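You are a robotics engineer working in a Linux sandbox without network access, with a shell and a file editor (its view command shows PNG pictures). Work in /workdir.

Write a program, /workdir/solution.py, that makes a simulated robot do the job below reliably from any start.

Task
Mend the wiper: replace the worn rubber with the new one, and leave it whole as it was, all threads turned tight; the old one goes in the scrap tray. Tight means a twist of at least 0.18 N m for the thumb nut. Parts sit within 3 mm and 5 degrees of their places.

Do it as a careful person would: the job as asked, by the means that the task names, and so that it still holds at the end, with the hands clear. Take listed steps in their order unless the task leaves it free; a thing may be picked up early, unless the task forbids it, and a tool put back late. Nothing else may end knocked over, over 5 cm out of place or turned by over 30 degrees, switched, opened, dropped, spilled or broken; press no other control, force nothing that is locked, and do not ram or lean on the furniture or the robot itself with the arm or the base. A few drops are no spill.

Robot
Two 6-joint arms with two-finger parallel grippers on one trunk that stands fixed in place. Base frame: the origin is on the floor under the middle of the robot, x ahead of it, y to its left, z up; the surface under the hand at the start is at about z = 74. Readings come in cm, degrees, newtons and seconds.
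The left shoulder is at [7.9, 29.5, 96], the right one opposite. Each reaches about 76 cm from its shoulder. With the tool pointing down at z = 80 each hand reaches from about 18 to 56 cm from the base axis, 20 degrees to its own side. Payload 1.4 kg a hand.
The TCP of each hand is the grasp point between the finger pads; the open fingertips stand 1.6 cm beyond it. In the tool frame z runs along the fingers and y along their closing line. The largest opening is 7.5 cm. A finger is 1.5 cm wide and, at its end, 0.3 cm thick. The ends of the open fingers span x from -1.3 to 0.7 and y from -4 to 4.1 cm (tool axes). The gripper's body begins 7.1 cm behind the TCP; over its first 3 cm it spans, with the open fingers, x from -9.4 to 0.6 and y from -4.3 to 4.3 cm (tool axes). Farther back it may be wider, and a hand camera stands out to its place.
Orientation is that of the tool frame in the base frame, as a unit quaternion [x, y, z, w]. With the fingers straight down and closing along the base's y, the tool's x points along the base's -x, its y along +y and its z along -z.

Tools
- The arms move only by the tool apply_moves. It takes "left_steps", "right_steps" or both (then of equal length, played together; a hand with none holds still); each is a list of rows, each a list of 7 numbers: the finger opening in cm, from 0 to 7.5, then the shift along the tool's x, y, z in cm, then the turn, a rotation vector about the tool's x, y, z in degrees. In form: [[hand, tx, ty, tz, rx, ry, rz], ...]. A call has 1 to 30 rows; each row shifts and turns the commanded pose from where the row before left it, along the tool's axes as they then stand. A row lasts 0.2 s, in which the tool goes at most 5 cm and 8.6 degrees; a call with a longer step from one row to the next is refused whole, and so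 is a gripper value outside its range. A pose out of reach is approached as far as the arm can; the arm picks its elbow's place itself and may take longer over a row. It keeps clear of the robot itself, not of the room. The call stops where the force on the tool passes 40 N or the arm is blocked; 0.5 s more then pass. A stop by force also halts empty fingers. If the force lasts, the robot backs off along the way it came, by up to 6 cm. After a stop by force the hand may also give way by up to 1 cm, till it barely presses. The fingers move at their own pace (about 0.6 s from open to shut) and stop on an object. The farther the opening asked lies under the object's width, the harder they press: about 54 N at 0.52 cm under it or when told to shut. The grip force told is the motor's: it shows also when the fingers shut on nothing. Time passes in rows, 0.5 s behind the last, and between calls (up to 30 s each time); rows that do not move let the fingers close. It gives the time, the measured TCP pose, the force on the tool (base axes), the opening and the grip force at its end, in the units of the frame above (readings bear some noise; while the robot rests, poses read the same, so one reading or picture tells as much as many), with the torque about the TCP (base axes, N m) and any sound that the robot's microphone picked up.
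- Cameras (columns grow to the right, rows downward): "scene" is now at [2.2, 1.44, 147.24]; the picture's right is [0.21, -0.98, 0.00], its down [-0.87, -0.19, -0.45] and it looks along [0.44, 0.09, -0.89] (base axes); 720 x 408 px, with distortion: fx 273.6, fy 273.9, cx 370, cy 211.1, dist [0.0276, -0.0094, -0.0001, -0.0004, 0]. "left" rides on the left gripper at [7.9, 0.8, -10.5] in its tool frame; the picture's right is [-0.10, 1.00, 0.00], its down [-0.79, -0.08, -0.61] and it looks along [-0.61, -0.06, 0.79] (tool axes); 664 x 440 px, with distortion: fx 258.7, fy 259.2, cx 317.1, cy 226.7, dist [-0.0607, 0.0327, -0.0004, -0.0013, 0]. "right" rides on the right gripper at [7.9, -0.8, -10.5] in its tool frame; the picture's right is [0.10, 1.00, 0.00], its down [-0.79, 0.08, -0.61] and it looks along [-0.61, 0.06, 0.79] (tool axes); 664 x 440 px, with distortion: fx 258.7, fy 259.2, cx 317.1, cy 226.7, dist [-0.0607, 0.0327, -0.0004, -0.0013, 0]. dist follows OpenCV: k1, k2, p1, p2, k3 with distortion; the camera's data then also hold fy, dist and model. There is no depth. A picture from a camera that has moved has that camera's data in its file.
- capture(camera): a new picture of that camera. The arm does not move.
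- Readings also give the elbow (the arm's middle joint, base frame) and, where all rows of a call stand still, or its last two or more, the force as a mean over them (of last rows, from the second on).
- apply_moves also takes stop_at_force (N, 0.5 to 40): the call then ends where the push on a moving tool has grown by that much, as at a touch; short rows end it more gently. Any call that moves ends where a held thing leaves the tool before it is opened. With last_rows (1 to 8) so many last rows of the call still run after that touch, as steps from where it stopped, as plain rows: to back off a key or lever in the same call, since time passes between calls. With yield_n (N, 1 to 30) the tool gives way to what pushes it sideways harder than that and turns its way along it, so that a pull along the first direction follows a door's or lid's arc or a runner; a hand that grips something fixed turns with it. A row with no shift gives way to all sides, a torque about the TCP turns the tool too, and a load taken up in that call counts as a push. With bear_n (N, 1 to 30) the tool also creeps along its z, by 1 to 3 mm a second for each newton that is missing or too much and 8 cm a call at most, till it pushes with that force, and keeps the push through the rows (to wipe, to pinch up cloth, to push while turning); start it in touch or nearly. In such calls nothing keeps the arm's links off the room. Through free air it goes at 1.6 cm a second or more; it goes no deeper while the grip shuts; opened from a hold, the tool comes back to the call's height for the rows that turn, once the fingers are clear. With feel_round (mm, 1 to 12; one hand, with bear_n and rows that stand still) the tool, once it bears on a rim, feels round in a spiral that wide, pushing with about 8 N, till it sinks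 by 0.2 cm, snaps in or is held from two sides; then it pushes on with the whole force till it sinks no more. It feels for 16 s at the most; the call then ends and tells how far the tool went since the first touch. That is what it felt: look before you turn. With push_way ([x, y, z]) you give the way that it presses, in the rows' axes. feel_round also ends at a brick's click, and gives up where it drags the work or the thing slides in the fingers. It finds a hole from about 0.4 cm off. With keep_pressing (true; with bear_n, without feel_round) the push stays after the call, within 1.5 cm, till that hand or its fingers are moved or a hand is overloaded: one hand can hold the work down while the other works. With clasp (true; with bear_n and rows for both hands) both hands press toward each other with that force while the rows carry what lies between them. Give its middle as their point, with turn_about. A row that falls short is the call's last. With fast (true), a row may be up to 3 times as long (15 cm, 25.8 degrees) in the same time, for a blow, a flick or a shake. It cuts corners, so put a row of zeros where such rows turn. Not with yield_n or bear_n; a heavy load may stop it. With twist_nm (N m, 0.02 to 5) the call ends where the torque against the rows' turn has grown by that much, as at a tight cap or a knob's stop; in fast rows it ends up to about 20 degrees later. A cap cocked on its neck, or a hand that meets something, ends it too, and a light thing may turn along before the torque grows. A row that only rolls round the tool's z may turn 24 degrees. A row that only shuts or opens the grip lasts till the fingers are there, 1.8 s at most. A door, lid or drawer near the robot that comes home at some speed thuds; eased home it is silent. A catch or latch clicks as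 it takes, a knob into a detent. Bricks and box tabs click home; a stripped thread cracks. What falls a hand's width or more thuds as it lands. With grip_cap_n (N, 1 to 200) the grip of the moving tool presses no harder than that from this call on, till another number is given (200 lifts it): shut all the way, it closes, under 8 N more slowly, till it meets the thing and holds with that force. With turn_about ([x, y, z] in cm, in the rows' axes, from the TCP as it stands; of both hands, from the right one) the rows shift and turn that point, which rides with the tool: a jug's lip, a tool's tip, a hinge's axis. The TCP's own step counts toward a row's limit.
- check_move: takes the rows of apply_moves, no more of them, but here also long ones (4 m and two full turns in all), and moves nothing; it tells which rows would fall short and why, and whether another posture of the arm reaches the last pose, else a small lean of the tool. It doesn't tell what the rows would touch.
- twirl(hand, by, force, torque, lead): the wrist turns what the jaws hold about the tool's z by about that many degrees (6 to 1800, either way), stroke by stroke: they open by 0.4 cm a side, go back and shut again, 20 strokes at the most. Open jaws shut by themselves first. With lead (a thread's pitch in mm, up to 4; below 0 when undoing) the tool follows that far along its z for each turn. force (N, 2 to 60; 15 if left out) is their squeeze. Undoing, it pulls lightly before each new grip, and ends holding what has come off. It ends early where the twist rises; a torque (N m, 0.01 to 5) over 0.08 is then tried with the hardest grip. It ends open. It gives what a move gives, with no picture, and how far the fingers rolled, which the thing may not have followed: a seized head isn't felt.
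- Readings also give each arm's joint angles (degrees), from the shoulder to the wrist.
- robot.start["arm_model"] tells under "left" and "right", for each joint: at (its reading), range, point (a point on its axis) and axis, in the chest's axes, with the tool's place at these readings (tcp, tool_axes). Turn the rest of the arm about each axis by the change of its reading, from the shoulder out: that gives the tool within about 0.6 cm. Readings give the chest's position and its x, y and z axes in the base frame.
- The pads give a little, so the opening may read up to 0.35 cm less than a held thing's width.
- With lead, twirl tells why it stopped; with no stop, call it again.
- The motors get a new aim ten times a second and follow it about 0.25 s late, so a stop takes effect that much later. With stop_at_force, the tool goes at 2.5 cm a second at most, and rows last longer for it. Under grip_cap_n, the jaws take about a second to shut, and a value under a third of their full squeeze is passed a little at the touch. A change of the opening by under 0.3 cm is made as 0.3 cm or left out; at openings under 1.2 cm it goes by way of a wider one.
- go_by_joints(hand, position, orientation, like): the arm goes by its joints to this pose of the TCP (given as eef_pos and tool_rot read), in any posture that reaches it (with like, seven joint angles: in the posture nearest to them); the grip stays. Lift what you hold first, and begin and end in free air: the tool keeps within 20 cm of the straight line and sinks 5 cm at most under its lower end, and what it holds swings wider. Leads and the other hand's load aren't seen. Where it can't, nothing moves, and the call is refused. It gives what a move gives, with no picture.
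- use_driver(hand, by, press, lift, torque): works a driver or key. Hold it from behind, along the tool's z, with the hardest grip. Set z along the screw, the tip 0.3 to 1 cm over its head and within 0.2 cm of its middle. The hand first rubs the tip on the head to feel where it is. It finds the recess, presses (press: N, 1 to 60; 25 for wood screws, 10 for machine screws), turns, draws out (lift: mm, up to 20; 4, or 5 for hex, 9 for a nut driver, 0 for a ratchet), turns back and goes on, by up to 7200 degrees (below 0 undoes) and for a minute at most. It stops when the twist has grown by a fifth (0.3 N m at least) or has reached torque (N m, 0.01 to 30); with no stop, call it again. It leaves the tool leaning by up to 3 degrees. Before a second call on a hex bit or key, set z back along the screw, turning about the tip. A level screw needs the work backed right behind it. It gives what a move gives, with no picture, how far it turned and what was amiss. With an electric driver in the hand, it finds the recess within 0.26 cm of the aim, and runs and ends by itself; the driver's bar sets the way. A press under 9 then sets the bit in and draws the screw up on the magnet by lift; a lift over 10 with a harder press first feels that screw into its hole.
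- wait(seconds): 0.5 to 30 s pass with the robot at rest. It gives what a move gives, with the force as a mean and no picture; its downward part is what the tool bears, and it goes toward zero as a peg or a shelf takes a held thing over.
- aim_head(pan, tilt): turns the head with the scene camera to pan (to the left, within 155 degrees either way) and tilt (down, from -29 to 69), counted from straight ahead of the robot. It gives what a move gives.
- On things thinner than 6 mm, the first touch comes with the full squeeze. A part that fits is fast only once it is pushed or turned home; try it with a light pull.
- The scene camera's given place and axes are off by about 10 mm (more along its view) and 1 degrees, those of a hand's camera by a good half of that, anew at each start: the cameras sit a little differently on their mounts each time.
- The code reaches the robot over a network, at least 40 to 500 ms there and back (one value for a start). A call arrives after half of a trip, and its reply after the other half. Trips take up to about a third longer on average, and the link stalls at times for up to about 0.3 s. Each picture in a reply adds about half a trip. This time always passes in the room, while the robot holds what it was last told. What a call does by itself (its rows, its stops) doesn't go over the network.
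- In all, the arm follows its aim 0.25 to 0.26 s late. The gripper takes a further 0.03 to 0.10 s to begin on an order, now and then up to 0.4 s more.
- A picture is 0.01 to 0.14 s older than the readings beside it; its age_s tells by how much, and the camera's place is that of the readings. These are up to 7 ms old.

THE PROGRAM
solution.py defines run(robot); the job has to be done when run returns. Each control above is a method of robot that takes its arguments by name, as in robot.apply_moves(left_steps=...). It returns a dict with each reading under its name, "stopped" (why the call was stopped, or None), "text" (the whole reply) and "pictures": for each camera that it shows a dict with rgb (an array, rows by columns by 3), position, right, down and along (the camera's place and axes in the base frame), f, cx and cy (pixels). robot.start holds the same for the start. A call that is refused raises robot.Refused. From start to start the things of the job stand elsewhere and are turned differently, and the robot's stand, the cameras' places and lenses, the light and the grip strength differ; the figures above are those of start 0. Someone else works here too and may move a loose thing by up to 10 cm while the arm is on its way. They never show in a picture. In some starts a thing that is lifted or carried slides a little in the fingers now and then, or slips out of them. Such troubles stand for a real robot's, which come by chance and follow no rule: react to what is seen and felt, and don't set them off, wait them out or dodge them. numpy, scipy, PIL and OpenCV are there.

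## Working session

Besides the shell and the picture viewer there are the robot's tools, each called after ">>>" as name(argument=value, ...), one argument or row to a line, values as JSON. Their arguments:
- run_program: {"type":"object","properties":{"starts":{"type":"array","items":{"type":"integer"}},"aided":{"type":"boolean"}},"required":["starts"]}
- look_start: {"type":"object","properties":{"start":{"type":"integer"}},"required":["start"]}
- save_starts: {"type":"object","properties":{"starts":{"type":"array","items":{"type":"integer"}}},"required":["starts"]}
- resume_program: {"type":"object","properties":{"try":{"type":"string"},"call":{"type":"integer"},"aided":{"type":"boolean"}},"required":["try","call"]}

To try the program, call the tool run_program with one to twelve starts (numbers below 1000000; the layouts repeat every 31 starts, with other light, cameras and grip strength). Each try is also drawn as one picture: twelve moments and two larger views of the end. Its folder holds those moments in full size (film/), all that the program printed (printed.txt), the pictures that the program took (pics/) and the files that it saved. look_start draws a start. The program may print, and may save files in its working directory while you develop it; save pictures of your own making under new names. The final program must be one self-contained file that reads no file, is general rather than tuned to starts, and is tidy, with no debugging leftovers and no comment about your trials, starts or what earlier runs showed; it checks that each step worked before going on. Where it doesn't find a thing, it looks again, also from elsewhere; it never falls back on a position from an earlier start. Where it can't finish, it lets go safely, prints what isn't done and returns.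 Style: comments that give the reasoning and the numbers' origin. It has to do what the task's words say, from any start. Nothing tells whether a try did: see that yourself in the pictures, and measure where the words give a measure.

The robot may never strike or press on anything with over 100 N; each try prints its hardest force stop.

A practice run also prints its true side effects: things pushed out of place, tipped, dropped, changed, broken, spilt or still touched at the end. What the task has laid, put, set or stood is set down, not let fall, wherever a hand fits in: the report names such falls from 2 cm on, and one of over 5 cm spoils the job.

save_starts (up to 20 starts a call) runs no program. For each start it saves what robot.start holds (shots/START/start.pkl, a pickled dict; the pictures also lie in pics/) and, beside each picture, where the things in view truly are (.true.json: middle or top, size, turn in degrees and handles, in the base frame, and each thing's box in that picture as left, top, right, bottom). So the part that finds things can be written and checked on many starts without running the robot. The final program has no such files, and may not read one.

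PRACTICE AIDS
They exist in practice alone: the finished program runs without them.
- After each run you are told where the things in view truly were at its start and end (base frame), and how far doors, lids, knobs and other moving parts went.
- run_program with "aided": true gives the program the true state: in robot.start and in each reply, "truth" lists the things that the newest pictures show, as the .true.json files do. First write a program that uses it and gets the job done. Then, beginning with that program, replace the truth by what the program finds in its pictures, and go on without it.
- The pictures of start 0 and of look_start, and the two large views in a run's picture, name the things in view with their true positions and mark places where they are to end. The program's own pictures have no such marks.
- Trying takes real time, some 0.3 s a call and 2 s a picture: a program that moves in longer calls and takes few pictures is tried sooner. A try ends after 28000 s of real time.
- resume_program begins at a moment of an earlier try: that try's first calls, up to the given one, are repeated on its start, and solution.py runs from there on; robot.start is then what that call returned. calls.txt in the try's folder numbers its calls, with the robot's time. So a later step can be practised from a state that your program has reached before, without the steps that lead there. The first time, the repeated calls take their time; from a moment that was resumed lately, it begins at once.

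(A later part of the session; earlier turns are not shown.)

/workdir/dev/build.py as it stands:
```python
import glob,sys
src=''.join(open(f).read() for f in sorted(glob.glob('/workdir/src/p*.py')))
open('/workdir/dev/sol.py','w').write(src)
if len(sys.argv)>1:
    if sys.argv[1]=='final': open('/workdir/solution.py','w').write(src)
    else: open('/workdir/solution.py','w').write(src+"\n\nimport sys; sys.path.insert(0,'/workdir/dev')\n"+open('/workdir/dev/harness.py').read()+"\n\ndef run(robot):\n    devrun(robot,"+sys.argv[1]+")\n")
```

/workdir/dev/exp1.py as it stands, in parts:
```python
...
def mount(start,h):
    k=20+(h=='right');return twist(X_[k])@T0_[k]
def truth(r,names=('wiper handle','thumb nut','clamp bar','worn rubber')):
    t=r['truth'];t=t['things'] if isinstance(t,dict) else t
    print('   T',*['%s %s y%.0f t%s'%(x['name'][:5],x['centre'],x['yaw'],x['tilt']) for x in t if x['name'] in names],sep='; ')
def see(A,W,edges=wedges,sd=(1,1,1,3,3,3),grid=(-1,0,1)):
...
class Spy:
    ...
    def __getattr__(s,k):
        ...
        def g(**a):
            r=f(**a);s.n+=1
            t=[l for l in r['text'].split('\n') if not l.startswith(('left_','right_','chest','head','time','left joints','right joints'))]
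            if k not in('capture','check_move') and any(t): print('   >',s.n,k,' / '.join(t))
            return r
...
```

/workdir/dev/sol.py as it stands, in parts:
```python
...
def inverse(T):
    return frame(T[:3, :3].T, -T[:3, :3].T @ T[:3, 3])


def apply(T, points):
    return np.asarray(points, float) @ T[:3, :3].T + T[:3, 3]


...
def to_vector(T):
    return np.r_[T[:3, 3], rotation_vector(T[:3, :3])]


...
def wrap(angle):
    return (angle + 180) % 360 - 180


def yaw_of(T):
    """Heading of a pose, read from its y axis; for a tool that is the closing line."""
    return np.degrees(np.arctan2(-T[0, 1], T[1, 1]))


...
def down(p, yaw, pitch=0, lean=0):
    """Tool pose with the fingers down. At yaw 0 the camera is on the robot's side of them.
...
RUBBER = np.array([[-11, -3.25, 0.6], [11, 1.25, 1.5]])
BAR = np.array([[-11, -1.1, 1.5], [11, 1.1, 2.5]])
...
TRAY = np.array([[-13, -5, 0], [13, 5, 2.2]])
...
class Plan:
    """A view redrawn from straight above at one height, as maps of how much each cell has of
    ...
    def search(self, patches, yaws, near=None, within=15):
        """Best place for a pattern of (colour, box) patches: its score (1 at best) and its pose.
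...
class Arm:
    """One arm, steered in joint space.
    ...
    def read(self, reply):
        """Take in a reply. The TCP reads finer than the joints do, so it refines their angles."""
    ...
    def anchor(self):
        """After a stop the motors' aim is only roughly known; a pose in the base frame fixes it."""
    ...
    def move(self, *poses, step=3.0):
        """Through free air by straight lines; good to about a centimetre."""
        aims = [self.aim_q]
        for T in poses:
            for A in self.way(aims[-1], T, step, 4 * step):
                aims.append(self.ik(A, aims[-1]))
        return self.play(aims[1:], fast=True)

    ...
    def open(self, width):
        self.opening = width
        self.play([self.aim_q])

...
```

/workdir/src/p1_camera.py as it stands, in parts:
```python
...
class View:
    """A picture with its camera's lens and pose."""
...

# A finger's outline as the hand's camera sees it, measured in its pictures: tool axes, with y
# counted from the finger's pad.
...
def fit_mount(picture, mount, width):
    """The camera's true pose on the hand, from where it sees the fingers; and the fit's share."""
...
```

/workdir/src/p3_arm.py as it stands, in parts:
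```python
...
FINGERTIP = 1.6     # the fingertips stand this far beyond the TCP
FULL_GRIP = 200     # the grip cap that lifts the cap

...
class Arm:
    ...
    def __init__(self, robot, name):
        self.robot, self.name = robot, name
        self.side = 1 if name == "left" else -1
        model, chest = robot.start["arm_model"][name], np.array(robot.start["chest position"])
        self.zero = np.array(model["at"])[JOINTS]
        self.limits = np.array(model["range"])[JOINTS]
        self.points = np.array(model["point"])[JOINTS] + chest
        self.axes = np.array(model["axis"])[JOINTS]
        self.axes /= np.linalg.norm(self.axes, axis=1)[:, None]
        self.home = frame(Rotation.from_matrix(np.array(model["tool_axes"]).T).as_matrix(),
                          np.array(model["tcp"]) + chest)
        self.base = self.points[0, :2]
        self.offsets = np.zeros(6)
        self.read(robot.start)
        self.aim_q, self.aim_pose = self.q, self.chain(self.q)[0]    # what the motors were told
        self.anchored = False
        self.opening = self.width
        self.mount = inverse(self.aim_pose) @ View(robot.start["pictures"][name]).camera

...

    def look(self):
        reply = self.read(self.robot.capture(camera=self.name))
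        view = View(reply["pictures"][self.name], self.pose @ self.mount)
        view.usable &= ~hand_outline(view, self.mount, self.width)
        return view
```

```bash
cd /workdir; cat > dev/harness.py <<'E'
import pickle,copy,traceback,os
np.set_printoptions(suppress=True,precision=2,linewidth=200)
class Spy:
    def __init__(s,r,n=0): s.r=r;s.start=r.start;s.n=n;s.Refused=r.Refused;s.last=r.start;s.truth=None;s.pics=[]
    def __getattr__(s,k):
        if k.startswith('__'): raise AttributeError(k)
        f=getattr(s.r,k)
        def g(**a):
            try: r=f(**a)
            except s.Refused as e: print('   > refused',k,str(e)[:200]);s.n+=0;raise
            s.n+=1;s.last=r
            if r.get('truth'): s.truth=r['truth']['things'] if isinstance(r['truth'],dict) else r['truth']
            t=[l for l in r['text'].split('\n') if not l.startswith(('left_','right_','chest','head','time','left joints','right joints'))]
            if k not in('capture','check_move') and any(t): print('   >',s.n,k,' / '.join(t)[:200])
            return r
        return g
SPY=None;LOG=[]
def note(*a): print('%d|%.0f'%(SPY.n,SPY.last['time_s']),*a)
def truth(*names):
    print('   T',*['%s %s y%.0f t%s'%(x['name'][:5],x['centre'],x['yaw'],x['tilt']) for x in SPY.truth or [] if x['name'].startswith(names) and 'centre' in x],sep='; ')
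_look=Arm.look
def look(arm):
    v=_look(arm);LOG.append(dict(n=SPY.n,stage=SPY.stage,arm=arm.name,q=arm.q.copy(),offsets=arm.offsets.copy(),mount=arm.mount.copy(),width=arm.width,pic=SPY.last['pictures'][arm.name],camera=v.camera,truth=SPY.last.get('truth')));return v
Arm.look=look
class Pick(pickle.Pickler):
    def persistent_id(s,o):
        if isinstance(o,Spy): return 'spy'
        if isinstance(o,type) and o.__module__==Arm.__module__: return o.__name__
class Unpick(pickle.Unpickler):
    def persistent_load(s,i): return SPY if i=='spy' else globals()[i]
def devrun(robot,first=None,last=None,ckpt=None,after=None):
    global SPY
    SPY=Spy(robot);SPY.stage=''
    if ckpt: SPY.n,job=Unpick(open('/workdir/runs/%s/ck_%s.pkl'%(ckpt,first),'rb')).load()
    else: job=Job(SPY)
    on=first is None
    try:
        for i,(text,f) in enumerate(job.steps()):
            on=on or i==first
            if not on: continue
            if last is not None and i>last: break
            SPY.stage=i;Pick(open('ck_%d.pkl'%i,'wb')).dump((SPY.n,job));note('==',i,text);f()
        else: i+=1
        Pick(open('ck_%d.pkl'%i,'wb')).dump((SPY.n,job));note('== end',i);SPY.stage='x'
        if after: exec(open('/workdir/dev/'+after).read(),dict(globals(),job=job,robot=SPY))
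    except Exception as e:
        note('FAILED',repr(e),' < '.join('%s:%d'%(f.name,f.lineno) for f in traceback.extract_tb(e.__traceback__)[:0:-1]))
    pickle.dump(LOG,open('log.pkl','wb'))
E
cat > src/p4_job.py <<'E'


class Job:
    def __init__(self, robot):
        self.robot = robot
        self.left, self.right = Arm(robot, "left"), Arm(robot, "right")

    def steps(self):
        return [("get ready", self.get_ready)]

    def park(self, arm):
        if not arm.anchored:
            arm.anchor()
        arm.move(down((26, 34 * arm.side, 93), 15 * arm.side))

    def get_ready(self):
        for arm in (self.left, self.right):
            self.park(arm)
            picture = arm.read(self.robot.capture(camera=arm.name))["pictures"][arm.name]
            m0 = arm.mount
            arm.mount, share = fit_mount(picture, arm.mount, arm.width)
            note(to_vector(inverse(m0) @ arm.mount), share)
            arm.look()
        self.robot.aim_head(pan=0, tilt=62)
        r = self.robot.capture(camera="scene")
        LOG.append(dict(arm='scene', pic=r['pictures']['scene'], truth=r.get('truth')))
E
python3 dev/build.py "None"
```

```text
(no output)
```

>>> run_program(
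  starts=[0,2,4,5,6,7,9,14,18,25,27,29],
  aided=true,
)

```text
start 0: the program crashed; ended at 3 s after 3 calls; force stops 0; side effects: none; picture: runs/034_start0/film.png
truly, at the start (base frame, cm): wiper handle middle [46.7, 8.8, 75.8], turned -35.0 degrees; new rubber middle [50.8, -11.7, 75.0], turned -27.0 degrees; clamp bar middle [45.0, 6.4, 76.0], turned -35.0 degrees; thumb nut middle [40.1, 9.9, 77.2], turned -35.0 degrees; thumb nut middle [49.9, 2.9, 77.2], turned -35.0 degrees; worn rubber middle [44.4, 5.6, 75.0], turned -35.0 degrees; scrap top [54.4, 27.3, 74.4], turned -87.0 degrees; scrap tray middle [54.4, 27.3, 75.1], turned -87.0 degrees; spare rubber board middle [54.5, -17.5, 74.3], turned -90.0 degrees
truly, at the end (base frame, cm): wiper handle middle [46.7, 8.8, 75.8], turned -35.0 degrees; new rubber middle [50.8, -11.7, 75.0], turned -27.0 degrees; clamp bar middle [45.0, 6.4, 76.0], turned -35.0 degrees; thumb nut middle [40.1, 9.9, 77.2], turned -35.0 degrees; thumb nut middle [49.9, 2.9, 77.2], turned -35.0 degrees; worn rubber middle [44.4, 5.6, 75.0], turned -35.0 degrees; scrap top [54.4, 27.3, 74.4], turned -87.0 degrees; spare rubber board middle [54.5, -17.5, 74.3], turned -90.0 degrees; scrap tray middle [54.4, 27.3, 75.1], turned -87.0 degrees
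0|0 == 0 get ready
Traceback (most recent call last):
  File "solution.py", line 769, in devrun
    SPY.stage=i;Pick(open('ck_%d.pkl'%i,'wb')).dump((SPY.n,job));note('==',i,text);f()
                                                                                   ~^^
  File "solution.py", line 717, in get_ready
    picture = arm.read(self.robot.capture(camera=arm.name))["pictures"][arm.name]
              ~~~~~~~~^^^^^^^^^^^^^^^^^^^^^^^^^^^^^^^^^^^^^
  File "solution.py", line 541, in read
    q = np.array(reply[self.name + "_joint angles"])[JOINTS]
                 ~~~~~^^^^^^^^^^^^^^^^^^^^^^^^^^^^^
KeyError: 'left_joint angles'

During handling of the above exception, another exception occurred:

Traceback (most recent call last):
  File "solution.py", line 779, in run
    devrun(robot,None)
    ~~~~~~^^^^^^^^^^^^
  File "solution.py", line 774, in devrun
    note('FAILED',repr(e),' < '.join('%s:%d'%(f.name,f.lineno) for f in traceback.extract_tb(e.__traceback__)[:0:-1]))
    ~~~~^^^^^^^^^^^^^^^^^^^^^^^^^^^^^^^^^^^^^^^^^^^^^^^^^^^^^^^^^^^^^^^^^^^^^^^^^^^^^^^^^^^^^^^^^^^^^^^^^^^^^^^^^^^^^^
  File "solution.py", line 745, in note
    def note(*a): print('%d|%.0f'%(SPY.n,SPY.last['time_s']),*a)
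                                         ~~~~~~~~^^^^^^^^^^
KeyError: 'time_s'

start 2: the program crashed; ended at 3 s after 3 calls; force stops 0; side effects: none; picture: runs/034_start2/film.png
truly, at the start (base frame, cm): wiper handle middle [47.6, -0.8, 75.8], turned -126.0 degrees; new rubber middle [50.8, -28.1, 75.0], turned -131.0 degrees; clamp bar middle [45.1, 1.0, 76.0], turned -126.0 degrees; thumb nut middle [48.7, 5.9, 77.2], turned -126.0 degrees; thumb nut middle [41.6, -3.9, 77.2], turned -126.0 degrees; worn rubber middle [44.4, 1.5, 75.0], turned -126.0 degrees; scrap top [53.3, 23.3, 74.4], turned -78.0 degrees; spare rubber board middle [53.0, -24.0, 74.3], turned -92.0 degrees; scrap tray middle [53.3, 23.3, 75.1], turned -78.0 degrees
truly, at the end (base frame, cm): wiper handle middle [47.6, -0.8, 75.8], turned -126.0 degrees; new rubber middle [50.8, -28.1, 75.0], turned -131.0 degrees; clamp bar middle [45.1, 1.0, 76.0], turned -126.0 degrees; thumb nut middle [48.7, 5.9, 77.2], turned -126.0 degrees; thumb nut middle [41.6, -3.9, 77.2], turned -126.0 degrees; worn rubber middle [44.4, 1.5, 75.0], turned -126.0 degrees; scrap top [53.3, 23.3, 74.4], turned -78.0 degrees; spare rubber board middle [53.0, -24.0, 74.3], turned -92.0 degrees; scrap tray middle [53.3, 23.3, 75.1], turned -78.0 degrees
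0|0 == 0 get ready
Traceback (most recent call last):
  File "solution.py", line 769, in devrun
    SPY.stage=i;Pick(open('ck_%d.pkl'%i,'wb')).dump((SPY.n,job));note('==',i,text);f()
                                                                                   ~^^
  File "solution.py", line 717, in get_ready
    picture = arm.read(self.robot.capture(camera=arm.name))["pictures"][arm.name]
              ~~~~~~~~^^^^^^^^^^^^^^^^^^^^^^^^^^^^^^^^^^^^^
  File "solution.py", line 541, in read
    q = np.array(reply[self.name + "_joint angles"])[JOINTS]
                 ~~~~~^^^^^^^^^^^^^^^^^^^^^^^^^^^^^
KeyError: 'left_joint angles'

During handling of the above exception, another exception occurred:

Traceback (most recent call last):
  File "solution.py", line 779, in run
    devrun(robot,None)
    ~~~~~~^^^^^^^^^^^^
  File "solution.py", line 774, in devrun
    note('FAILED',repr(e),' < '.join('%s:%d'%(f.name,f.lineno) for f in traceback.extract_tb(e.__traceback__)[:0:-1]))
    ~~~~^^^^^^^^^^^^^^^^^^^^^^^^^^^^^^^^^^^^^^^^^^^^^^^^^^^^^^^^^^^^^^^^^^^^^^^^^^^^^^^^^^^^^^^^^^^^^^^^^^^^^^^^^^^^^^
  File "solution.py", line 745, in note
    def note(*a): print('%d|%.0f'%(SPY.n,SPY.last['time_s']),*a)
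                                         ~~~~~~~~^^^^^^^^^^
KeyError: 'time_s'

start 4: the program crashed; ended at 4 s after 3 calls; force stops 0; side effects: none; picture: runs/034_start4/film.png
truly, at the start (base frame, cm): wiper handle middle [42.8, -4.0, 75.8], turned -123.0 degrees; new rubber middle [50.3, -29.3, 75.0], turned -85.0 degrees; clamp bar middle [40.2, -2.4, 76.0], turned -123.0 degrees; thumb nut middle [43.5, 2.7, 77.2], turned -123.0 degrees; thumb nut middle [37.0, -7.5, 77.2], turned -123.0 degrees; worn rubber middle [39.4, -1.9, 75.0], turned -123.0 degrees; scrap top [51.8, 19.4, 74.4], turned -87.0 degrees; scrap tray middle [51.8, 19.4, 75.1], turned -87.0 degrees; spare rubber board middle [54.5, -32.5, 74.3], turned -90.0 degrees
truly, at the end (base frame, cm): wiper handle middle [42.8, -4.0, 75.8], turned -123.0 degrees; new rubber middle [50.3, -29.3, 75.0], turned -85.0 degrees; clamp bar middle [40.2, -2.4, 76.0], turned -123.0 degrees; thumb nut middle [43.5, 2.7, 77.2], turned -123.0 degrees; thumb nut middle [37.0, -7.5, 77.2], turned -123.0 degrees; worn rubber middle [39.4, -1.9, 75.0], turned -123.0 degrees; scrap top [51.8, 19.4, 74.4], turned -87.0 degrees; scrap tray middle [51.8, 19.4, 75.1], turned -87.0 degrees; spare rubber board middle [54.5, -32.5, 74.3], turned -90.0 degrees
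0|0 == 0 get ready
Traceback (most recent call last):
  File "solution.py", line 769, in devrun
    SPY.stage=i;Pick(open('ck_%d.pkl'%i,'wb')).dump((SPY.n,job));note('==',i,text);f()
                                                                                   ~^^
  File "solution.py", line 717, in get_ready
    picture = arm.read(self.robot.capture(camera=arm.name))["pictures"][arm.name]
              ~~~~~~~~^^^^^^^^^^^^^^^^^^^^^^^^^^^^^^^^^^^^^
  File "solution.py", line 541, in read
    q = np.array(reply[self.name + "_joint angles"])[JOINTS]
                 ~~~~~^^^^^^^^^^^^^^^^^^^^^^^^^^^^^
KeyError: 'left_joint angles'

During handling of the above exception, another exception occurred:

Traceback (most recent call last):
  File "solution.py", line 779, in run
    devrun(robot,None)
    ~~~~~~^^^^^^^^^^^^
  File "solution.py", line 774, in devrun
    note('FAILED',repr(e),' < '.join('%s:%d'%(f.name,f.lineno) for f in traceback.extract_tb(e.__traceback__)[:0:-1]))
    ~~~~^^^^^^^^^^^^^^^^^^^^^^^^^^^^^^^^^^^^^^^^^^^^^^^^^^^^^^^^^^^^^^^^^^^^^^^^^^^^^^^^^^^^^^^^^^^^^^^^^^^^^^^^^^^^^^
  File "solution.py", line 745, in note
    def note(*a): print('%d|%.0f'%(SPY.n,SPY.last['time_s']),*a)
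                                         ~~~~~~~~^^^^^^^^^^
KeyError: 'time_s'

start 5: the program crashed; ended at 3 s after 3 calls; force stops 0; side effects: none; picture: runs/034_start5/film.png
truly, at the start (base frame, cm): wiper handle middle [37.7, -0.5, 75.8], turned -57.0 degrees; new rubber middle [51.2, -34.7, 75.0], turned 122.0 degrees; clamp bar middle [35.2, -2.1, 76.0], turned -57.0 degrees; thumb nut middle [31.9, 2.9, 77.2], turned -57.0 degrees; thumb nut middle [38.5, -7.1, 77.2], turned -57.0 degrees; worn rubber middle [34.4, -2.6, 75.0], turned -57.0 degrees; scrap top [54.2, 21.6, 74.4], turned -103.0 degrees; spare rubber board middle [50.4, -30.8, 74.3], turned -88.0 degrees; scrap tray middle [54.2, 21.6, 75.1], turned -103.0 degrees
truly, at the end (base frame, cm): wiper handle middle [37.7, -0.5, 75.8], turned -57.0 degrees; new rubber middle [51.2, -34.7, 75.0], turned 122.0 degrees; clamp bar middle [35.2, -2.1, 76.0], turned -57.0 degrees; thumb nut middle [31.9, 2.9, 77.2], turned -57.0 degrees; thumb nut middle [38.5, -7.1, 77.2], turned -57.0 degrees; worn rubber middle [34.4, -2.6, 75.0], turned -57.0 degrees; scrap top [54.2, 21.6, 74.4], turned -103.0 degrees; spare rubber board middle [50.4, -30.8, 74.3], turned -88.0 degrees; scrap tray middle [54.2, 21.6, 75.1], turned -103.0 degrees
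0|0 == 0 get ready
Traceback (most recent call last):
  File "solution.py", line 769, in devrun
    SPY.stage=i;Pick(open('ck_%d.pkl'%i,'wb')).dump((SPY.n,job));note('==',i,text);f()
                                                                                   ~^^
  File "solution.py", line 717, in get_ready
    picture = arm.read(self.robot.capture(camera=arm.name))["pictures"][arm.name]
              ~~~~~~~~^^^^^^^^^^^^^^^^^^^^^^^^^^^^^^^^^^^^^
  File "solution.py", line 541, in read
    q = np.array(reply[self.name + "_joint angles"])[JOINTS]
                 ~~~~~^^^^^^^^^^^^^^^^^^^^^^^^^^^^^
KeyError: 'left_joint angles'

During handling of the above exception, another exception occurred:

Traceback (most recent call last):
  File "solution.py", line 779, in run
    devrun(robot,None)
    ~~~~~~^^^^^^^^^^^^
  File "solution.py", line 774, in devrun
    note('FAILED',repr(e),' < '.join('%s:%d'%(f.name,f.lineno) for f in traceback.extract_tb(e.__traceback__)[:0:-1]))
    ~~~~^^^^^^^^^^^^^^^^^^^^^^^^^^^^^^^^^^^^^^^^^^^^^^^^^^^^^^^^^^^^^^^^^^^^^^^^^^^^^^^^^^^^^^^^^^^^^^^^^^^^^^^^^^^^^^
  File "solution.py", line 745, in note
    def note(*a): print('%d|%.0f'%(SPY.n,SPY.last['time_s']),*a)
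                                         ~~~~~~~~^^^^^^^^^^
KeyError: 'time_s'

start 6: the program ran to its end; ended at 1 s after 2 calls; force stops 0; side effects: none; picture: runs/034_start6/film.png
truly, at the start (base frame, cm): wiper handle middle [43.3, -11.6, 75.8], turned -111.0 degrees; new rubber middle [47.4, -31.6, 75.0], turned -6.0 degrees; clamp bar middle [40.5, -10.5, 76.0], turned -111.0 degrees; thumb nut middle [42.7, -5.0, 77.2], turned -111.0 degrees; thumb nut middle [38.3, -16.1, 77.2], turned -111.0 degrees; worn rubber middle [39.6, -10.2, 75.0], turned -111.0 degrees; scrap top [58.7, 14.1, 74.4], turned -84.0 degrees; spare rubber board middle [57.8, -34.9, 74.3], turned -92.0 degrees; scrap tray middle [58.7, 14.1, 75.1], turned -84.0 degrees
truly, at the end (base frame, cm): wiper handle middle [43.3, -11.6, 75.8], turned -111.0 degrees; new rubber middle [47.4, -31.6, 75.0], turned -6.0 degrees; clamp bar middle [40.5, -10.5, 76.0], turned -111.0 degrees; thumb nut middle [42.7, -5.0, 77.2], turned -111.0 degrees; thumb nut middle [38.3, -16.1, 77.2], turned -111.0 degrees; worn rubber middle [39.6, -10.2, 75.0], turned -111.0 degrees; scrap top [58.7, 14.1, 74.4], turned -84.0 degrees; spare rubber board middle [57.8, -34.9, 74.3], turned -92.0 degrees; scrap tray middle [58.7, 14.1, 75.1], turned -84.0 degrees
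0|0 == 0 get ready
   > refused apply_moves 7.51 is not a number from 0 to 7.5
1|1 FAILED Refused('7.51 is not a number from 0 to 7.5') _answer:54 < call:68 < g:736 < play:568 < move:599 < park:712 < get_ready:716

start 7: the program crashed; ended at 4 s after 3 calls; force stops 0; side effects: none; picture: runs/034_start7/film.png
truly, at the start (base frame, cm): wiper handle middle [41.1, 0.9, 75.8], turned -116.0 degrees; new rubber middle [48.2, -29.7, 75.0], turned 23.0 degrees; clamp bar middle [38.4, 2.2, 76.0], turned -116.0 degrees; thumb nut middle [41.0, 7.6, 77.2], turned -116.0 degrees; thumb nut middle [35.8, -3.2, 77.2], turned -116.0 degrees; worn rubber middle [37.5, 2.6, 75.0], turned -116.0 degrees; scrap tray middle [51.3, 21.2, 75.1], turned -88.0 degrees; spare rubber board middle [53.3, -29.8, 74.3], turned -111.0 degrees
truly, at the end (base frame, cm): wiper handle middle [41.1, 0.9, 75.8], turned -116.0 degrees; new rubber middle [48.2, -29.7, 75.0], turned 23.0 degrees; clamp bar middle [38.4, 2.2, 76.0], turned -116.0 degrees; thumb nut middle [41.0, 7.6, 77.2], turned -116.0 degrees; thumb nut middle [35.8, -3.2, 77.2], turned -116.0 degrees; worn rubber middle [37.5, 2.6, 75.0], turned -116.0 degrees; scrap top [51.3, 21.2, 74.4], turned -88.0 degrees; scrap tray middle [51.3, 21.2, 75.1], turned -88.0 degrees; spare rubber board middle [53.3, -29.8, 74.3], turned -111.0 degrees
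0|0 == 0 get ready
Traceback (most recent call last):
  File "solution.py", line 769, in devrun
    SPY.stage=i;Pick(open('ck_%d.pkl'%i,'wb')).dump((SPY.n,job));note('==',i,text);f()
                                                                                   ~^^
  File "solution.py", line 717, in get_ready
    picture = arm.read(self.robot.capture(camera=arm.name))["pictures"][arm.name]
              ~~~~~~~~^^^^^^^^^^^^^^^^^^^^^^^^^^^^^^^^^^^^^
  File "solution.py", line 541, in read
    q = np.array(reply[self.name + "_joint angles"])[JOINTS]
                 ~~~~~^^^^^^^^^^^^^^^^^^^^^^^^^^^^^
KeyError: 'left_joint angles'

During handling of the above exception, another exception occurred:

Traceback (most recent call last):
  File "solution.py", line 779, in run
    devrun(robot,None)
    ~~~~~~^^^^^^^^^^^^
  File "solution.py", line 774, in devrun
    note('FAILED',repr(e),' < '.join('%s:%d'%(f.name,f.lineno) for f in traceback.extract_tb(e.__traceback__)[:0:-1]))
    ~~~~^^^^^^^^^^^^^^^^^^^^^^^^^^^^^^^^^^^^^^^^^^^^^^^^^^^^^^^^^^^^^^^^^^^^^^^^^^^^^^^^^^^^^^^^^^^^^^^^^^^^^^^^^^^^^^
  File "solution.py", line 745, in note
    def note(*a): print('%d|%.0f'%(SPY.n,SPY.last['time_s']),*a)
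                                         ~~~~~~~~^^^^^^^^^^
KeyError: 'time_s'

start 9: the program crashed; ended at 4 s after 3 calls; force stops 0; side effects: none; picture: runs/034_start9/film.png
truly, at the start (base frame, cm): wiper handle middle [41.0, -15.2, 75.8], turned -121.0 degrees; new rubber middle [51.0, -32.0, 75.0], turned 178.0 degrees; clamp bar middle [38.4, -13.6, 76.0], turned -121.0 degrees; thumb nut middle [41.5, -8.5, 77.2], turned -121.0 degrees; thumb nut middle [35.3, -18.7, 77.2], turned -121.0 degrees; worn rubber middle [37.6, -13.1, 75.0], turned -121.0 degrees; scrap top [53.5, 13.0, 74.4], turned -81.0 degrees; scrap tray middle [53.5, 13.0, 75.1], turned -81.0 degrees; spare rubber board middle [53.1, -38.0, 74.3], turned -91.0 degrees
truly, at the end (base frame, cm): wiper handle middle [41.0, -15.2, 75.8], turned -121.0 degrees; new rubber middle [51.0, -32.0, 75.0], turned 178.0 degrees; clamp bar middle [38.4, -13.6, 76.0], turned -121.0 degrees; thumb nut middle [41.5, -8.5, 77.2], turned -121.0 degrees; thumb nut middle [35.3, -18.7, 77.2], turned -121.0 degrees; worn rubber middle [37.6, -13.1, 75.0], turned -121.0 degrees; scrap top [53.5, 13.0, 74.4], turned -81.0 degrees; spare rubber board middle [53.1, -38.0, 74.3], turned -91.0 degrees; scrap tray middle [53.5, 13.0, 75.1], turned -81.0 degrees
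0|0 == 0 get ready
Traceback (most recent call last):
  File "solution.py", line 769, in devrun
    SPY.stage=i;Pick(open('ck_%d.pkl'%i,'wb')).dump((SPY.n,job));note('==',i,text);f()
                                                                                   ~^^
  File "solution.py", line 717, in get_ready
    picture = arm.read(self.robot.capture(camera=arm.name))["pictures"][arm.name]
              ~~~~~~~~^^^^^^^^^^^^^^^^^^^^^^^^^^^^^^^^^^^^^
  File "solution.py", line 541, in read
    q = np.array(reply[self.name + "_joint angles"])[JOINTS]
                 ~~~~~^^^^^^^^^^^^^^^^^^^^^^^^^^^^^
KeyError: 'left_joint angles'

During handling of the above exception, another exception occurred:

Traceback (most recent call last):
  File "solution.py", line 779, in run
    devrun(robot,None)
    ~~~~~~^^^^^^^^^^^^
  File "solution.py", line 774, in devrun
    note('FAILED',repr(e),' < '.join('%s:%d'%(f.name,f.lineno) for f in traceback.extract_tb(e.__traceback__)[:0:-1]))
    ~~~~^^^^^^^^^^^^^^^^^^^^^^^^^^^^^^^^^^^^^^^^^^^^^^^^^^^^^^^^^^^^^^^^^^^^^^^^^^^^^^^^^^^^^^^^^^^^^^^^^^^^^^^^^^^^^^
  File "solution.py", line 745, in note
    def note(*a): print('%d|%.0f'%(SPY.n,SPY.last['time_s']),*a)
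                                         ~~~~~~~~^^^^^^^^^^
KeyError: 'time_s'

start 14: the program ran to its end; ended at 1 s after 2 calls; force stops 0; side effects: none; picture: runs/034_start14/film.png
truly, at the start (base frame, cm): wiper handle middle [49.0, 11.4, 75.8], turned -108.0 degrees; new rubber middle [64.1, -14.4, 75.0], turned -117.0 degrees; clamp bar middle [46.2, 12.3, 76.0], turned -108.0 degrees; thumb nut middle [48.0, 18.0, 77.2], turned -108.0 degrees; thumb nut middle [44.3, 6.6, 77.2], turned -108.0 degrees; worn rubber middle [45.3, 12.6, 75.0], turned -108.0 degrees; scrap top [56.1, 31.0, 74.4], turned -92.0 degrees; scrap tray middle [56.1, 31.0, 75.1], turned -92.0 degrees; spare rubber board middle [56.2, -19.8, 74.3], turned -98.0 degrees
truly, at the end (base frame, cm): wiper handle middle [49.0, 11.4, 75.8], turned -108.0 degrees; new rubber middle [64.1, -14.4, 75.0], turned -117.0 degrees; clamp bar middle [46.2, 12.3, 76.0], turned -108.0 degrees; thumb nut middle [48.0, 18.0, 77.2], turned -108.0 degrees; thumb nut middle [44.3, 6.6, 77.2], turned -108.0 degrees; worn rubber middle [45.3, 12.6, 75.0], turned -108.0 degrees; scrap top [56.1, 31.0, 74.4], turned -92.0 degrees; scrap tray middle [56.1, 31.0, 75.1], turned -92.0 degrees; spare rubber board middle [56.2, -19.8, 74.3], turned -98.0 degrees
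0|0 == 0 get ready
   > refused apply_moves 7.51 is not a number from 0 to 7.5
1|1 FAILED Refused('7.51 is not a number from 0 to 7.5') _answer:54 < call:68 < g:736 < play:568 < move:599 < park:712 < get_ready:716

start 18: the program crashed; ended at 4 s after 3 calls; force stops 0; side effects: none; picture: runs/034_start18/film.png
truly, at the start (base frame, cm): wiper handle middle [47.3, 3.4, 75.8], turned -154.0 degrees; new rubber middle [57.8, -22.2, 75.0], turned -28.0 degrees; clamp bar middle [46.0, 6.1, 76.0], turned -154.0 degrees; thumb nut middle [51.4, 8.7, 77.2], turned -154.0 degrees; thumb nut middle [40.6, 3.5, 77.2], turned -154.0 degrees; worn rubber middle [45.6, 7.0, 75.0], turned -154.0 degrees; scrap top [62.6, 24.4, 74.4], turned -96.0 degrees; scrap tray middle [62.6, 24.4, 75.1], turned -96.0 degrees; spare rubber board middle [61.7, -29.0, 74.3], turned -84.0 degrees
truly, at the end (base frame, cm): wiper handle middle [47.3, 3.4, 75.8], turned -154.0 degrees; new rubber middle [57.8, -22.2, 75.0], turned -28.0 degrees; clamp bar middle [46.0, 6.1, 76.0], turned -154.0 degrees; thumb nut middle [51.4, 8.7, 77.2], turned -154.0 degrees; thumb nut middle [40.6, 3.5, 77.2], turned -154.0 degrees; worn rubber middle [45.6, 7.0, 75.0], turned -154.0 degrees; scrap top [62.6, 24.4, 74.4], turned -96.0 degrees; spare rubber board middle [61.7, -29.0, 74.3], turned -84.0 degrees; scrap tray middle [62.6, 24.4, 75.1], turned -96.0 degrees
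0|0 == 0 get ready
Traceback (most recent call last):
  File "solution.py", line 769, in devrun
    SPY.stage=i;Pick(open('ck_%d.pkl'%i,'wb')).dump((SPY.n,job));note('==',i,text);f()
                                                                                   ~^^
  File "solution.py", line 717, in get_ready
    picture = arm.read(self.robot.capture(camera=arm.name))["pictures"][arm.name]
              ~~~~~~~~^^^^^^^^^^^^^^^^^^^^^^^^^^^^^^^^^^^^^
  File "solution.py", line 541, in read
    q = np.array(reply[self.name + "_joint angles"])[JOINTS]
                 ~~~~~^^^^^^^^^^^^^^^^^^^^^^^^^^^^^
KeyError: 'left_joint angles'

During handling of the above exception, another exception occurred:

Traceback (most recent call last):
  File "solution.py", line 779, in run
    devrun(robot,None)
    ~~~~~~^^^^^^^^^^^^
  File "solution.py", line 774, in devrun
    note('FAILED',repr(e),' < '.join('%s:%d'%(f.name,f.lineno) for f in traceback.extract_tb(e.__traceback__)[:0:-1]))
    ~~~~^^^^^^^^^^^^^^^^^^^^^^^^^^^^^^^^^^^^^^^^^^^^^^^^^^^^^^^^^^^^^^^^^^^^^^^^^^^^^^^^^^^^^^^^^^^^^^^^^^^^^^^^^^^^^^
  File "solution.py", line 745, in note
    def note(*a): print('%d|%.0f'%(SPY.n,SPY.last['time_s']),*a)
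                                         ~~~~~~~~^^^^^^^^^^
KeyError: 'time_s'

start 25: the program ran to its end; ended at 2 s after 2 calls; force stops 0; side effects: none; picture: runs/034_start25/film.png
truly, at the start (base frame, cm): wiper handle middle [50.2, -9.3, 75.8], turned -124.0 degrees; new rubber middle [53.0, -34.7, 75.0], turned 60.0 degrees; clamp bar middle [47.7, -7.6, 76.0], turned -124.0 degrees; thumb nut middle [51.0, -2.6, 77.2], turned -124.0 degrees; thumb nut middle [44.3, -12.6, 77.2], turned -124.0 degrees; worn rubber middle [46.9, -7.1, 75.0], turned -124.0 degrees; scrap tray middle [63.5, 15.1, 75.1], turned -79.0 degrees
truly, at the end (base frame, cm): wiper handle middle [50.2, -9.3, 75.8], turned -124.0 degrees; new rubber middle [53.0, -34.7, 75.0], turned 60.0 degrees; clamp bar middle [47.7, -7.6, 76.0], turned -124.0 degrees; thumb nut middle [51.0, -2.6, 77.2], turned -124.0 degrees; thumb nut middle [44.3, -12.6, 77.2], turned -124.0 degrees; worn rubber middle [46.9, -7.1, 75.0], turned -124.0 degrees; scrap tray middle [63.5, 15.1, 75.1], turned -79.0 degrees
0|0 == 0 get ready
   > refused apply_moves 7.51 is not a number from 0 to 7.5
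1|1 FAILED Refused('7.51 is not a number from 0 to 7.5') _answer:54 < call:68 < g:736 < play:568 < move:599 < park:712 < get_ready:716

start 27: the program crashed; ended at 3 s after 3 calls; force stops 0; side effects: none; picture: runs/034_start27/film.png
truly, at the start (base frame, cm): wiper handle middle [52.1, 6.4, 75.8], turned -67.0 degrees; new rubber middle [48.9, -16.9, 75.0], turned 30.0 degrees; clamp bar middle [49.3, 5.2, 76.0], turned -67.0 degrees; thumb nut middle [47.0, 10.8, 77.2], turned -67.0 degrees; thumb nut middle [51.7, -0.3, 77.2], turned -67.0 degrees; worn rubber middle [48.5, 4.9, 75.0], turned -67.0 degrees; scrap top [57.0, 25.6, 74.4], turned -90.0 degrees; spare rubber board middle [58.0, -22.9, 74.3], turned -93.0 degrees; scrap tray middle [57.0, 25.6, 75.1], turned -90.0 degrees
truly, at the end (base frame, cm): wiper handle middle [52.1, 6.4, 75.8], turned -67.0 degrees; new rubber middle [48.9, -16.9, 75.0], turned 30.0 degrees; clamp bar middle [49.3, 5.2, 76.0], turned -67.0 degrees; thumb nut middle [47.0, 10.8, 77.2], turned -67.0 degrees; thumb nut middle [51.7, -0.3, 77.2], turned -67.0 degrees; worn rubber middle [48.5, 4.9, 75.0], turned -67.0 degrees; scrap top [57.0, 25.6, 74.4], turned -90.0 degrees; spare rubber board middle [58.0, -22.9, 74.3], turned -93.0 degrees; scrap tray middle [57.0, 25.6, 75.1], turned -90.0 degrees
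0|0 == 0 get ready
Traceback (most recent call last):
  File "solution.py", line 769, in devrun
    SPY.stage=i;Pick(open('ck_%d.pkl'%i,'wb')).dump((SPY.n,job));note('==',i,text);f()
                                                                                   ~^^
  File "solution.py", line 717, in get_ready
    picture = arm.read(self.robot.capture(camera=arm.name))["pictures"][arm.name]
              ~~~~~~~~^^^^^^^^^^^^^^^^^^^^^^^^^^^^^^^^^^^^^
  File "solution.py", line 541, in read
    q = np.array(reply[self.name + "_joint angles"])[JOINTS]
                 ~~~~~^^^^^^^^^^^^^^^^^^^^^^^^^^^^^
KeyError: 'left_joint angles'

During handling of the above exception, another exception occurred:

Traceback (most recent call last):
  File "solution.py", line 779, in run
    devrun(robot,None)
    ~~~~~~^^^^^^^^^^^^
  File "solution.py", line 774, in devrun
    note('FAILED',repr(e),' < '.join('%s:%d'%(f.name,f.lineno) for f in traceback.extract_tb(e.__traceback__)[:0:-1]))
    ~~~~^^^^^^^^^^^^^^^^^^^^^^^^^^^^^^^^^^^^^^^^^^^^^^^^^^^^^^^^^^^^^^^^^^^^^^^^^^^^^^^^^^^^^^^^^^^^^^^^^^^^^^^^^^^^^^
  File "solution.py", line 745, in note
    def note(*a): print('%d|%.0f'%(SPY.n,SPY.last['time_s']),*a)
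                                         ~~~~~~~~^^^^^^^^^^
KeyError: 'time_s'

start 29: the program crashed; ended at 3 s after 3 calls; force stops 0; side effects: none; picture: runs/034_start29/film.png
truly, at the start (base frame, cm): wiper handle middle [52.6, 10.2, 75.8], turned -114.0 degrees; new rubber middle [60.9, -21.1, 75.0], turned -47.0 degrees; clamp bar middle [49.9, 11.4, 76.0], turned -114.0 degrees; thumb nut middle [52.3, 16.9, 77.2], turned -114.0 degrees; thumb nut middle [47.5, 5.9, 77.2], turned -114.0 degrees; worn rubber middle [49.0, 11.8, 75.0], turned -114.0 degrees; scrap top [64.4, 32.4, 74.4], turned -86.0 degrees; spare rubber board middle [64.4, -20.0, 74.3], turned -90.0 degrees; scrap tray middle [64.4, 32.4, 75.1], turned -86.0 degrees
truly, at the end (base frame, cm): wiper handle middle [52.6, 10.2, 75.8], turned -114.0 degrees; new rubber middle [60.9, -21.1, 75.0], turned -47.0 degrees; clamp bar middle [49.9, 11.4, 76.0], turned -114.0 degrees; thumb nut middle [52.3, 16.9, 77.2], turned -114.0 degrees; thumb nut middle [47.5, 5.9, 77.2], turned -114.0 degrees; worn rubber middle [49.0, 11.8, 75.0], turned -114.0 degrees; scrap top [64.4, 32.4, 74.4], turned -86.0 degrees; spare rubber board middle [64.4, -20.0, 74.3], turned -90.0 degrees; scrap tray middle [64.4, 32.4, 75.1], turned -86.0 degrees
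0|0 == 0 get ready
Traceback (most recent call last):
  File "solution.py", line 769, in devrun
    SPY.stage=i;Pick(open('ck_%d.pkl'%i,'wb')).dump((SPY.n,job));note('==',i,text);f()
                                                                                   ~^^
  File "solution.py", line 717, in get_ready
    picture = arm.read(self.robot.capture(camera=arm.name))["pictures"][arm.name]
              ~~~~~~~~^^^^^^^^^^^^^^^^^^^^^^^^^^^^^^^^^^^^^
  File "solution.py", line 541, in read
    q = np.array(reply[self.name + "_joint angles"])[JOINTS]
                 ~~~~~^^^^^^^^^^^^^^^^^^^^^^^^^^^^^
KeyError: 'left_joint angles'

During handling of the above exception, another exception occurred:

Traceback (most recent call last):
  File "solution.py", line 779, in run
    devrun(robot,None)
    ~~~~~~^^^^^^^^^^^^
  File "solution.py", line 774, in devrun
    note('FAILED',repr(e),' < '.join('%s:%d'%(f.name,f.lineno) for f in traceback.extract_tb(e.__traceback__)[:0:-1]))
    ~~~~^^^^^^^^^^^^^^^^^^^^^^^^^^^^^^^^^^^^^^^^^^^^^^^^^^^^^^^^^^^^^^^^^^^^^^^^^^^^^^^^^^^^^^^^^^^^^^^^^^^^^^^^^^^^^^
  File "solution.py", line 745, in note
    def note(*a): print('%d|%.0f'%(SPY.n,SPY.last['time_s']),*a)
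                                         ~~~~~~~~^^^^^^^^^^
KeyError: 'time_s'
```

```bash
cd /workdir; python3 - <<'E'
import re
def sub(f,a,b):
    s=open(f).read();assert a in s,a;open(f,'w').write(s.replace(a,b))
sub('src/p3_arm.py','self.opening = self.width','self.opening = WIDE_OPEN')
sub('src/p3_arm.py','FULL_GRIP = 200 ','WIDE_OPEN = 7.5\nFULL_GRIP = 200 ')
sub('src/p3_arm.py','''        reply = self.read(self.robot.capture(camera=self.name))
        view = View(reply["pictures"][self.name], self.pose @ self.mount)''','''        view = View(self.picture(), self.pose @ self.mount)''')
sub('src/p3_arm.py','''    def look(self):''','''    def picture(self):
        return self.robot.capture(camera=self.name)["pictures"][self.name]

    def look(self):''')
sub('src/p4_job.py','arm.read(self.robot.capture(camera=arm.name))["pictures"][arm.name]','arm.picture()')
sub('dev/harness.py',"s.n+=1;s.last=r","s.n+=1;s.last=r;s.t=r.get('time_s',s.t)")
sub('dev/harness.py',"s.pics=[]","s.t=0")
sub('dev/harness.py',"SPY.last['time_s']","SPY.t")
E
cat > dev/ed.py <<'E'
def sub(f,a,b,n=1):
    f=f if '/' in f else __import__('glob').glob('/workdir/src/'+f+'*')[0]
    s=open(f).read();assert s.count(a)>=1,('missing',a);assert n is None or s.count(a)==n,('count',s.count(a),a);open(f,'w').write(s.replace(a,b))
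def between(f,a,b,new):
    f=f if '/' in f else __import__('glob').glob('/workdir/src/'+f+'*')[0]
    s=open(f).read();i=s.index(a);j=s.index(b,i+1) if b else len(s);open(f,'w').write(s[:i]+new+s[j:])
E
python3 dev/build.py None
```

```text
(no output)
```

>>> run_program(
  starts=[29],
  aided=true,
)

```text
start 29: the program ran to its end; ended at 8 s after 10 calls; force stops 0; side effects: none; picture: runs/035_start29/film.png
truly, at the start (base frame, cm): wiper handle middle [52.6, 10.2, 75.8], turned -114.0 degrees; new rubber middle [60.9, -21.1, 75.0], turned -47.0 degrees; clamp bar middle [49.9, 11.4, 76.0], turned -114.0 degrees; thumb nut middle [52.3, 16.9, 77.2], turned -114.0 degrees; thumb nut middle [47.5, 5.9, 77.2], turned -114.0 degrees; worn rubber middle [49.0, 11.8, 75.0], turned -114.0 degrees; scrap top [64.4, 32.4, 74.4], turned -86.0 degrees; spare rubber board middle [64.4, -20.0, 74.3], turned -90.0 degrees; scrap tray middle [64.4, 32.4, 75.1], turned -86.0 degrees
truly, at the end (base frame, cm): wiper handle middle [52.6, 10.2, 75.8], turned -114.0 degrees; new rubber middle [60.9, -21.1, 75.0], turned -47.0 degrees; clamp bar middle [49.9, 11.4, 76.0], turned -114.0 degrees; thumb nut middle [52.3, 16.9, 77.2], turned -114.0 degrees; thumb nut middle [47.5, 5.9, 77.2], turned -114.0 degrees; worn rubber middle [49.0, 11.8, 75.0], turned -114.0 degrees; scrap top [64.4, 32.4, 74.4], turned -86.0 degrees; scrap tray middle [64.4, 32.4, 75.1], turned -86.0 degrees; spare rubber board middle [64.4, -20.0, 74.3], turned -90.0 degrees
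0|0 == 0 get ready
3|2 [-0.35  0.21 -0.55  0.07 -0.11  0.13] 0.9625
7|6 [-0.3  -0.36 -0.13  0.01 -0.01  0.28] 1.0
10|8 == end 1
```

```bash
cd /workdir; cat > dev/t_plan.py <<'E'
from sol import *
import pickle,json,sys,time
def tr(n):
    t={}
    for c in('scene','left','right'):
        for x in json.load(open(f'/workdir/shots/{n}/pics/000_{c}.true.json'))['things']: t[x['name']]=x
    return t
def show(P):
    c=P.colours;im=np.zeros(P.seen.shape+(3,));
    for k,col in(('green',(0,255,0)),('red',(255,0,0)),('orange',(255,130,0)),('brass',(255,255,0)),('navy',(40,80,255))): im+=c[k][...,None]*col
    im[~P.seen]=60;return np.clip(im,0,255).astype(np.uint8)[::-1,::-1,::-1]
if __name__=='__main__':
    ims=[]
    STRIP=np.array([[-11,-3.25,0],[11,-1.1,0]])
    for n in range(40):
        s=pickle.load(open(f'/workdir/shots/{n}/start.pkl','rb'));T=tr(n);P=Plan(View(s['pictures']['scene']),1.5);o=[]
        for name,pat,yaws,off in(('clamp bar',[('orange',STRIP),('navy',BAR)],range(-180,180,6),0),('new rubber',[('green',RUBBER)],range(-90,90,6),-1),('scrap tray',[('red',TRAY)],range(-90,90,6),0)):
            sc,W=P.search(pat,yaws);t=T[name];e=apply(W,[0,off,0])[:2]-t['centre'][:2];dy=wrap(yaw_of(W)-t['yaw']-90*(name=='scrap tray'))
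            if name!='clamp bar':dy=wrap(2*dy)/2
            o.append('%.2f %4.1f %3.0f'%(sc,np.hypot(*e),dy))
        print(n,*o,sep=' | ',end='\n' if n%2 else '      ');ims.append(show(P)[:,60:-60])
    cv2.imwrite('/tmp/m.png',np.vstack([np.hstack(ims[i:i+4]) for i in range(0,16,4)]))
E
cd dev; time python3 t_plan.py
```

```text
0 | 0.27  1.2  -1 | -0.02 58.6 -15 | -0.07  1.2  -3      1 | 0.09  1.1   2 | 0.95  0.4   1 | -0.10 92.8 -43
2 | 0.31  2.1   0 | 0.10  2.3  -1 | -0.10 88.5 -60      3 | 0.24  2.2  -2 | 0.34  1.7  -3 | -0.04 55.2  48
4 | 0.24  1.4   3 | -0.02 46.0  43 | -0.10 84.3 -51      5 | 0.30  1.1   3 | 0.28  0.7  -2 | -0.10 87.4 -35
6 | 0.04  2.9  -3 | 0.15  5.0   0 | -0.10 83.1 -54      7 | 0.31  1.9   2 | -0.02 44.1 -65 | -0.10 85.7 -50
8 | 0.29  0.7   0 | 0.00 55.8  59 | -0.08 95.5 -54      9 | 0.20  1.7   1 | 0.91  1.7   2 | -0.10 79.5 -57
10 | 0.35  2.2   0 | -0.02 48.0  83 | -0.10 89.7 -59      11 | 0.07  2.5  -1 | 0.04  2.1   2 | -0.02  2.8   3
12 | 0.22  1.5  -2 | 0.00 37.9 -75 | 0.12  3.0  13      13 | 0.28  1.5  -1 | 0.00 37.7 -57 | 0.00 77.8 -65
14 | 0.27  0.5   0 | -0.02 66.1  75 | 0.16  1.0   2      15 | 0.11  2.2  -2 | 0.03  5.6  -1 | 0.00 55.3  70
16 | 0.27  1.7   1 | -0.02 96.0 -14 | -0.05 57.0  44      17 | 0.28  0.7   1 | -0.01  8.6   1 | -0.10 85.7 -42
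18 | 0.34  3.6  -2 | -0.02 56.3 -14 | -0.10 93.9 -42      19 | 0.33  0.9   3 | 0.36  0.8  -1 | 0.31  0.6  -4
20 | 0.32  0.3   0 | 0.12  1.3   2 | -0.10 90.7 -38      21 | 0.18  0.4  -1 | -0.02 49.8 -35 | -0.10 96.5 -45
22 | 0.14  1.0  -2 | -0.02 48.6 -51 | 0.07  0.7   1      23 | 0.21  1.7   2 | -0.02 54.6 -43 | -0.10 91.9 -66
24 | 0.21  1.2  -4 | 0.96  0.4   0 | -0.01  0.6   4      25 | -0.02 59.0  76 | -0.02 45.4  78 | -0.10 86.6 -59
26 | 0.29  0.7   2 | -0.02 49.0  22 | -0.10 90.1 -55      27 | 0.24  1.4   1 | -0.02 53.4 -72 | -0.07  2.0   0
28 | 0.36  0.8  -2 | -0.02 47.2 -87 | -0.10 84.6 -40      29 | 0.33  1.8   0 | -0.02 59.4   5 | 0.28 11.5   2
30 | 0.31  1.0   0 | -0.02 58.8  14 | -0.03 12.2  -6      31 | 0.28  0.6  -1 | -0.02 58.6 -15 | -0.10 92.6 -51
32 | -0.00  1.7  -4 | -0.02 51.1   1 | 0.17  2.3  -1      33 | 0.11  1.0   0 | 0.04  4.3  -1 | 0.00 39.3  42
34 | 0.13  1.0  -2 | 0.74  0.9  -3 | -0.10 80.3 -48      35 | 0.04  2.9   3 | -0.02 46.0  43 | -0.10 84.3 -51
36 | 0.31  1.3   3 | -0.00  1.8  -2 | 0.09  3.6  13      37 | -0.02 71.4 -27 | 0.43  3.3   0 | -0.10 83.1 -54
38 | 0.34  0.7   2 | 0.38  2.5  -5 | 0.46  1.2  -2      39 | 0.36  1.2   0 | -0.02 55.8  70 | 0.24  3.9   0
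real	1m4.028s
user	1m3.261s
sys	0m0.173s
```

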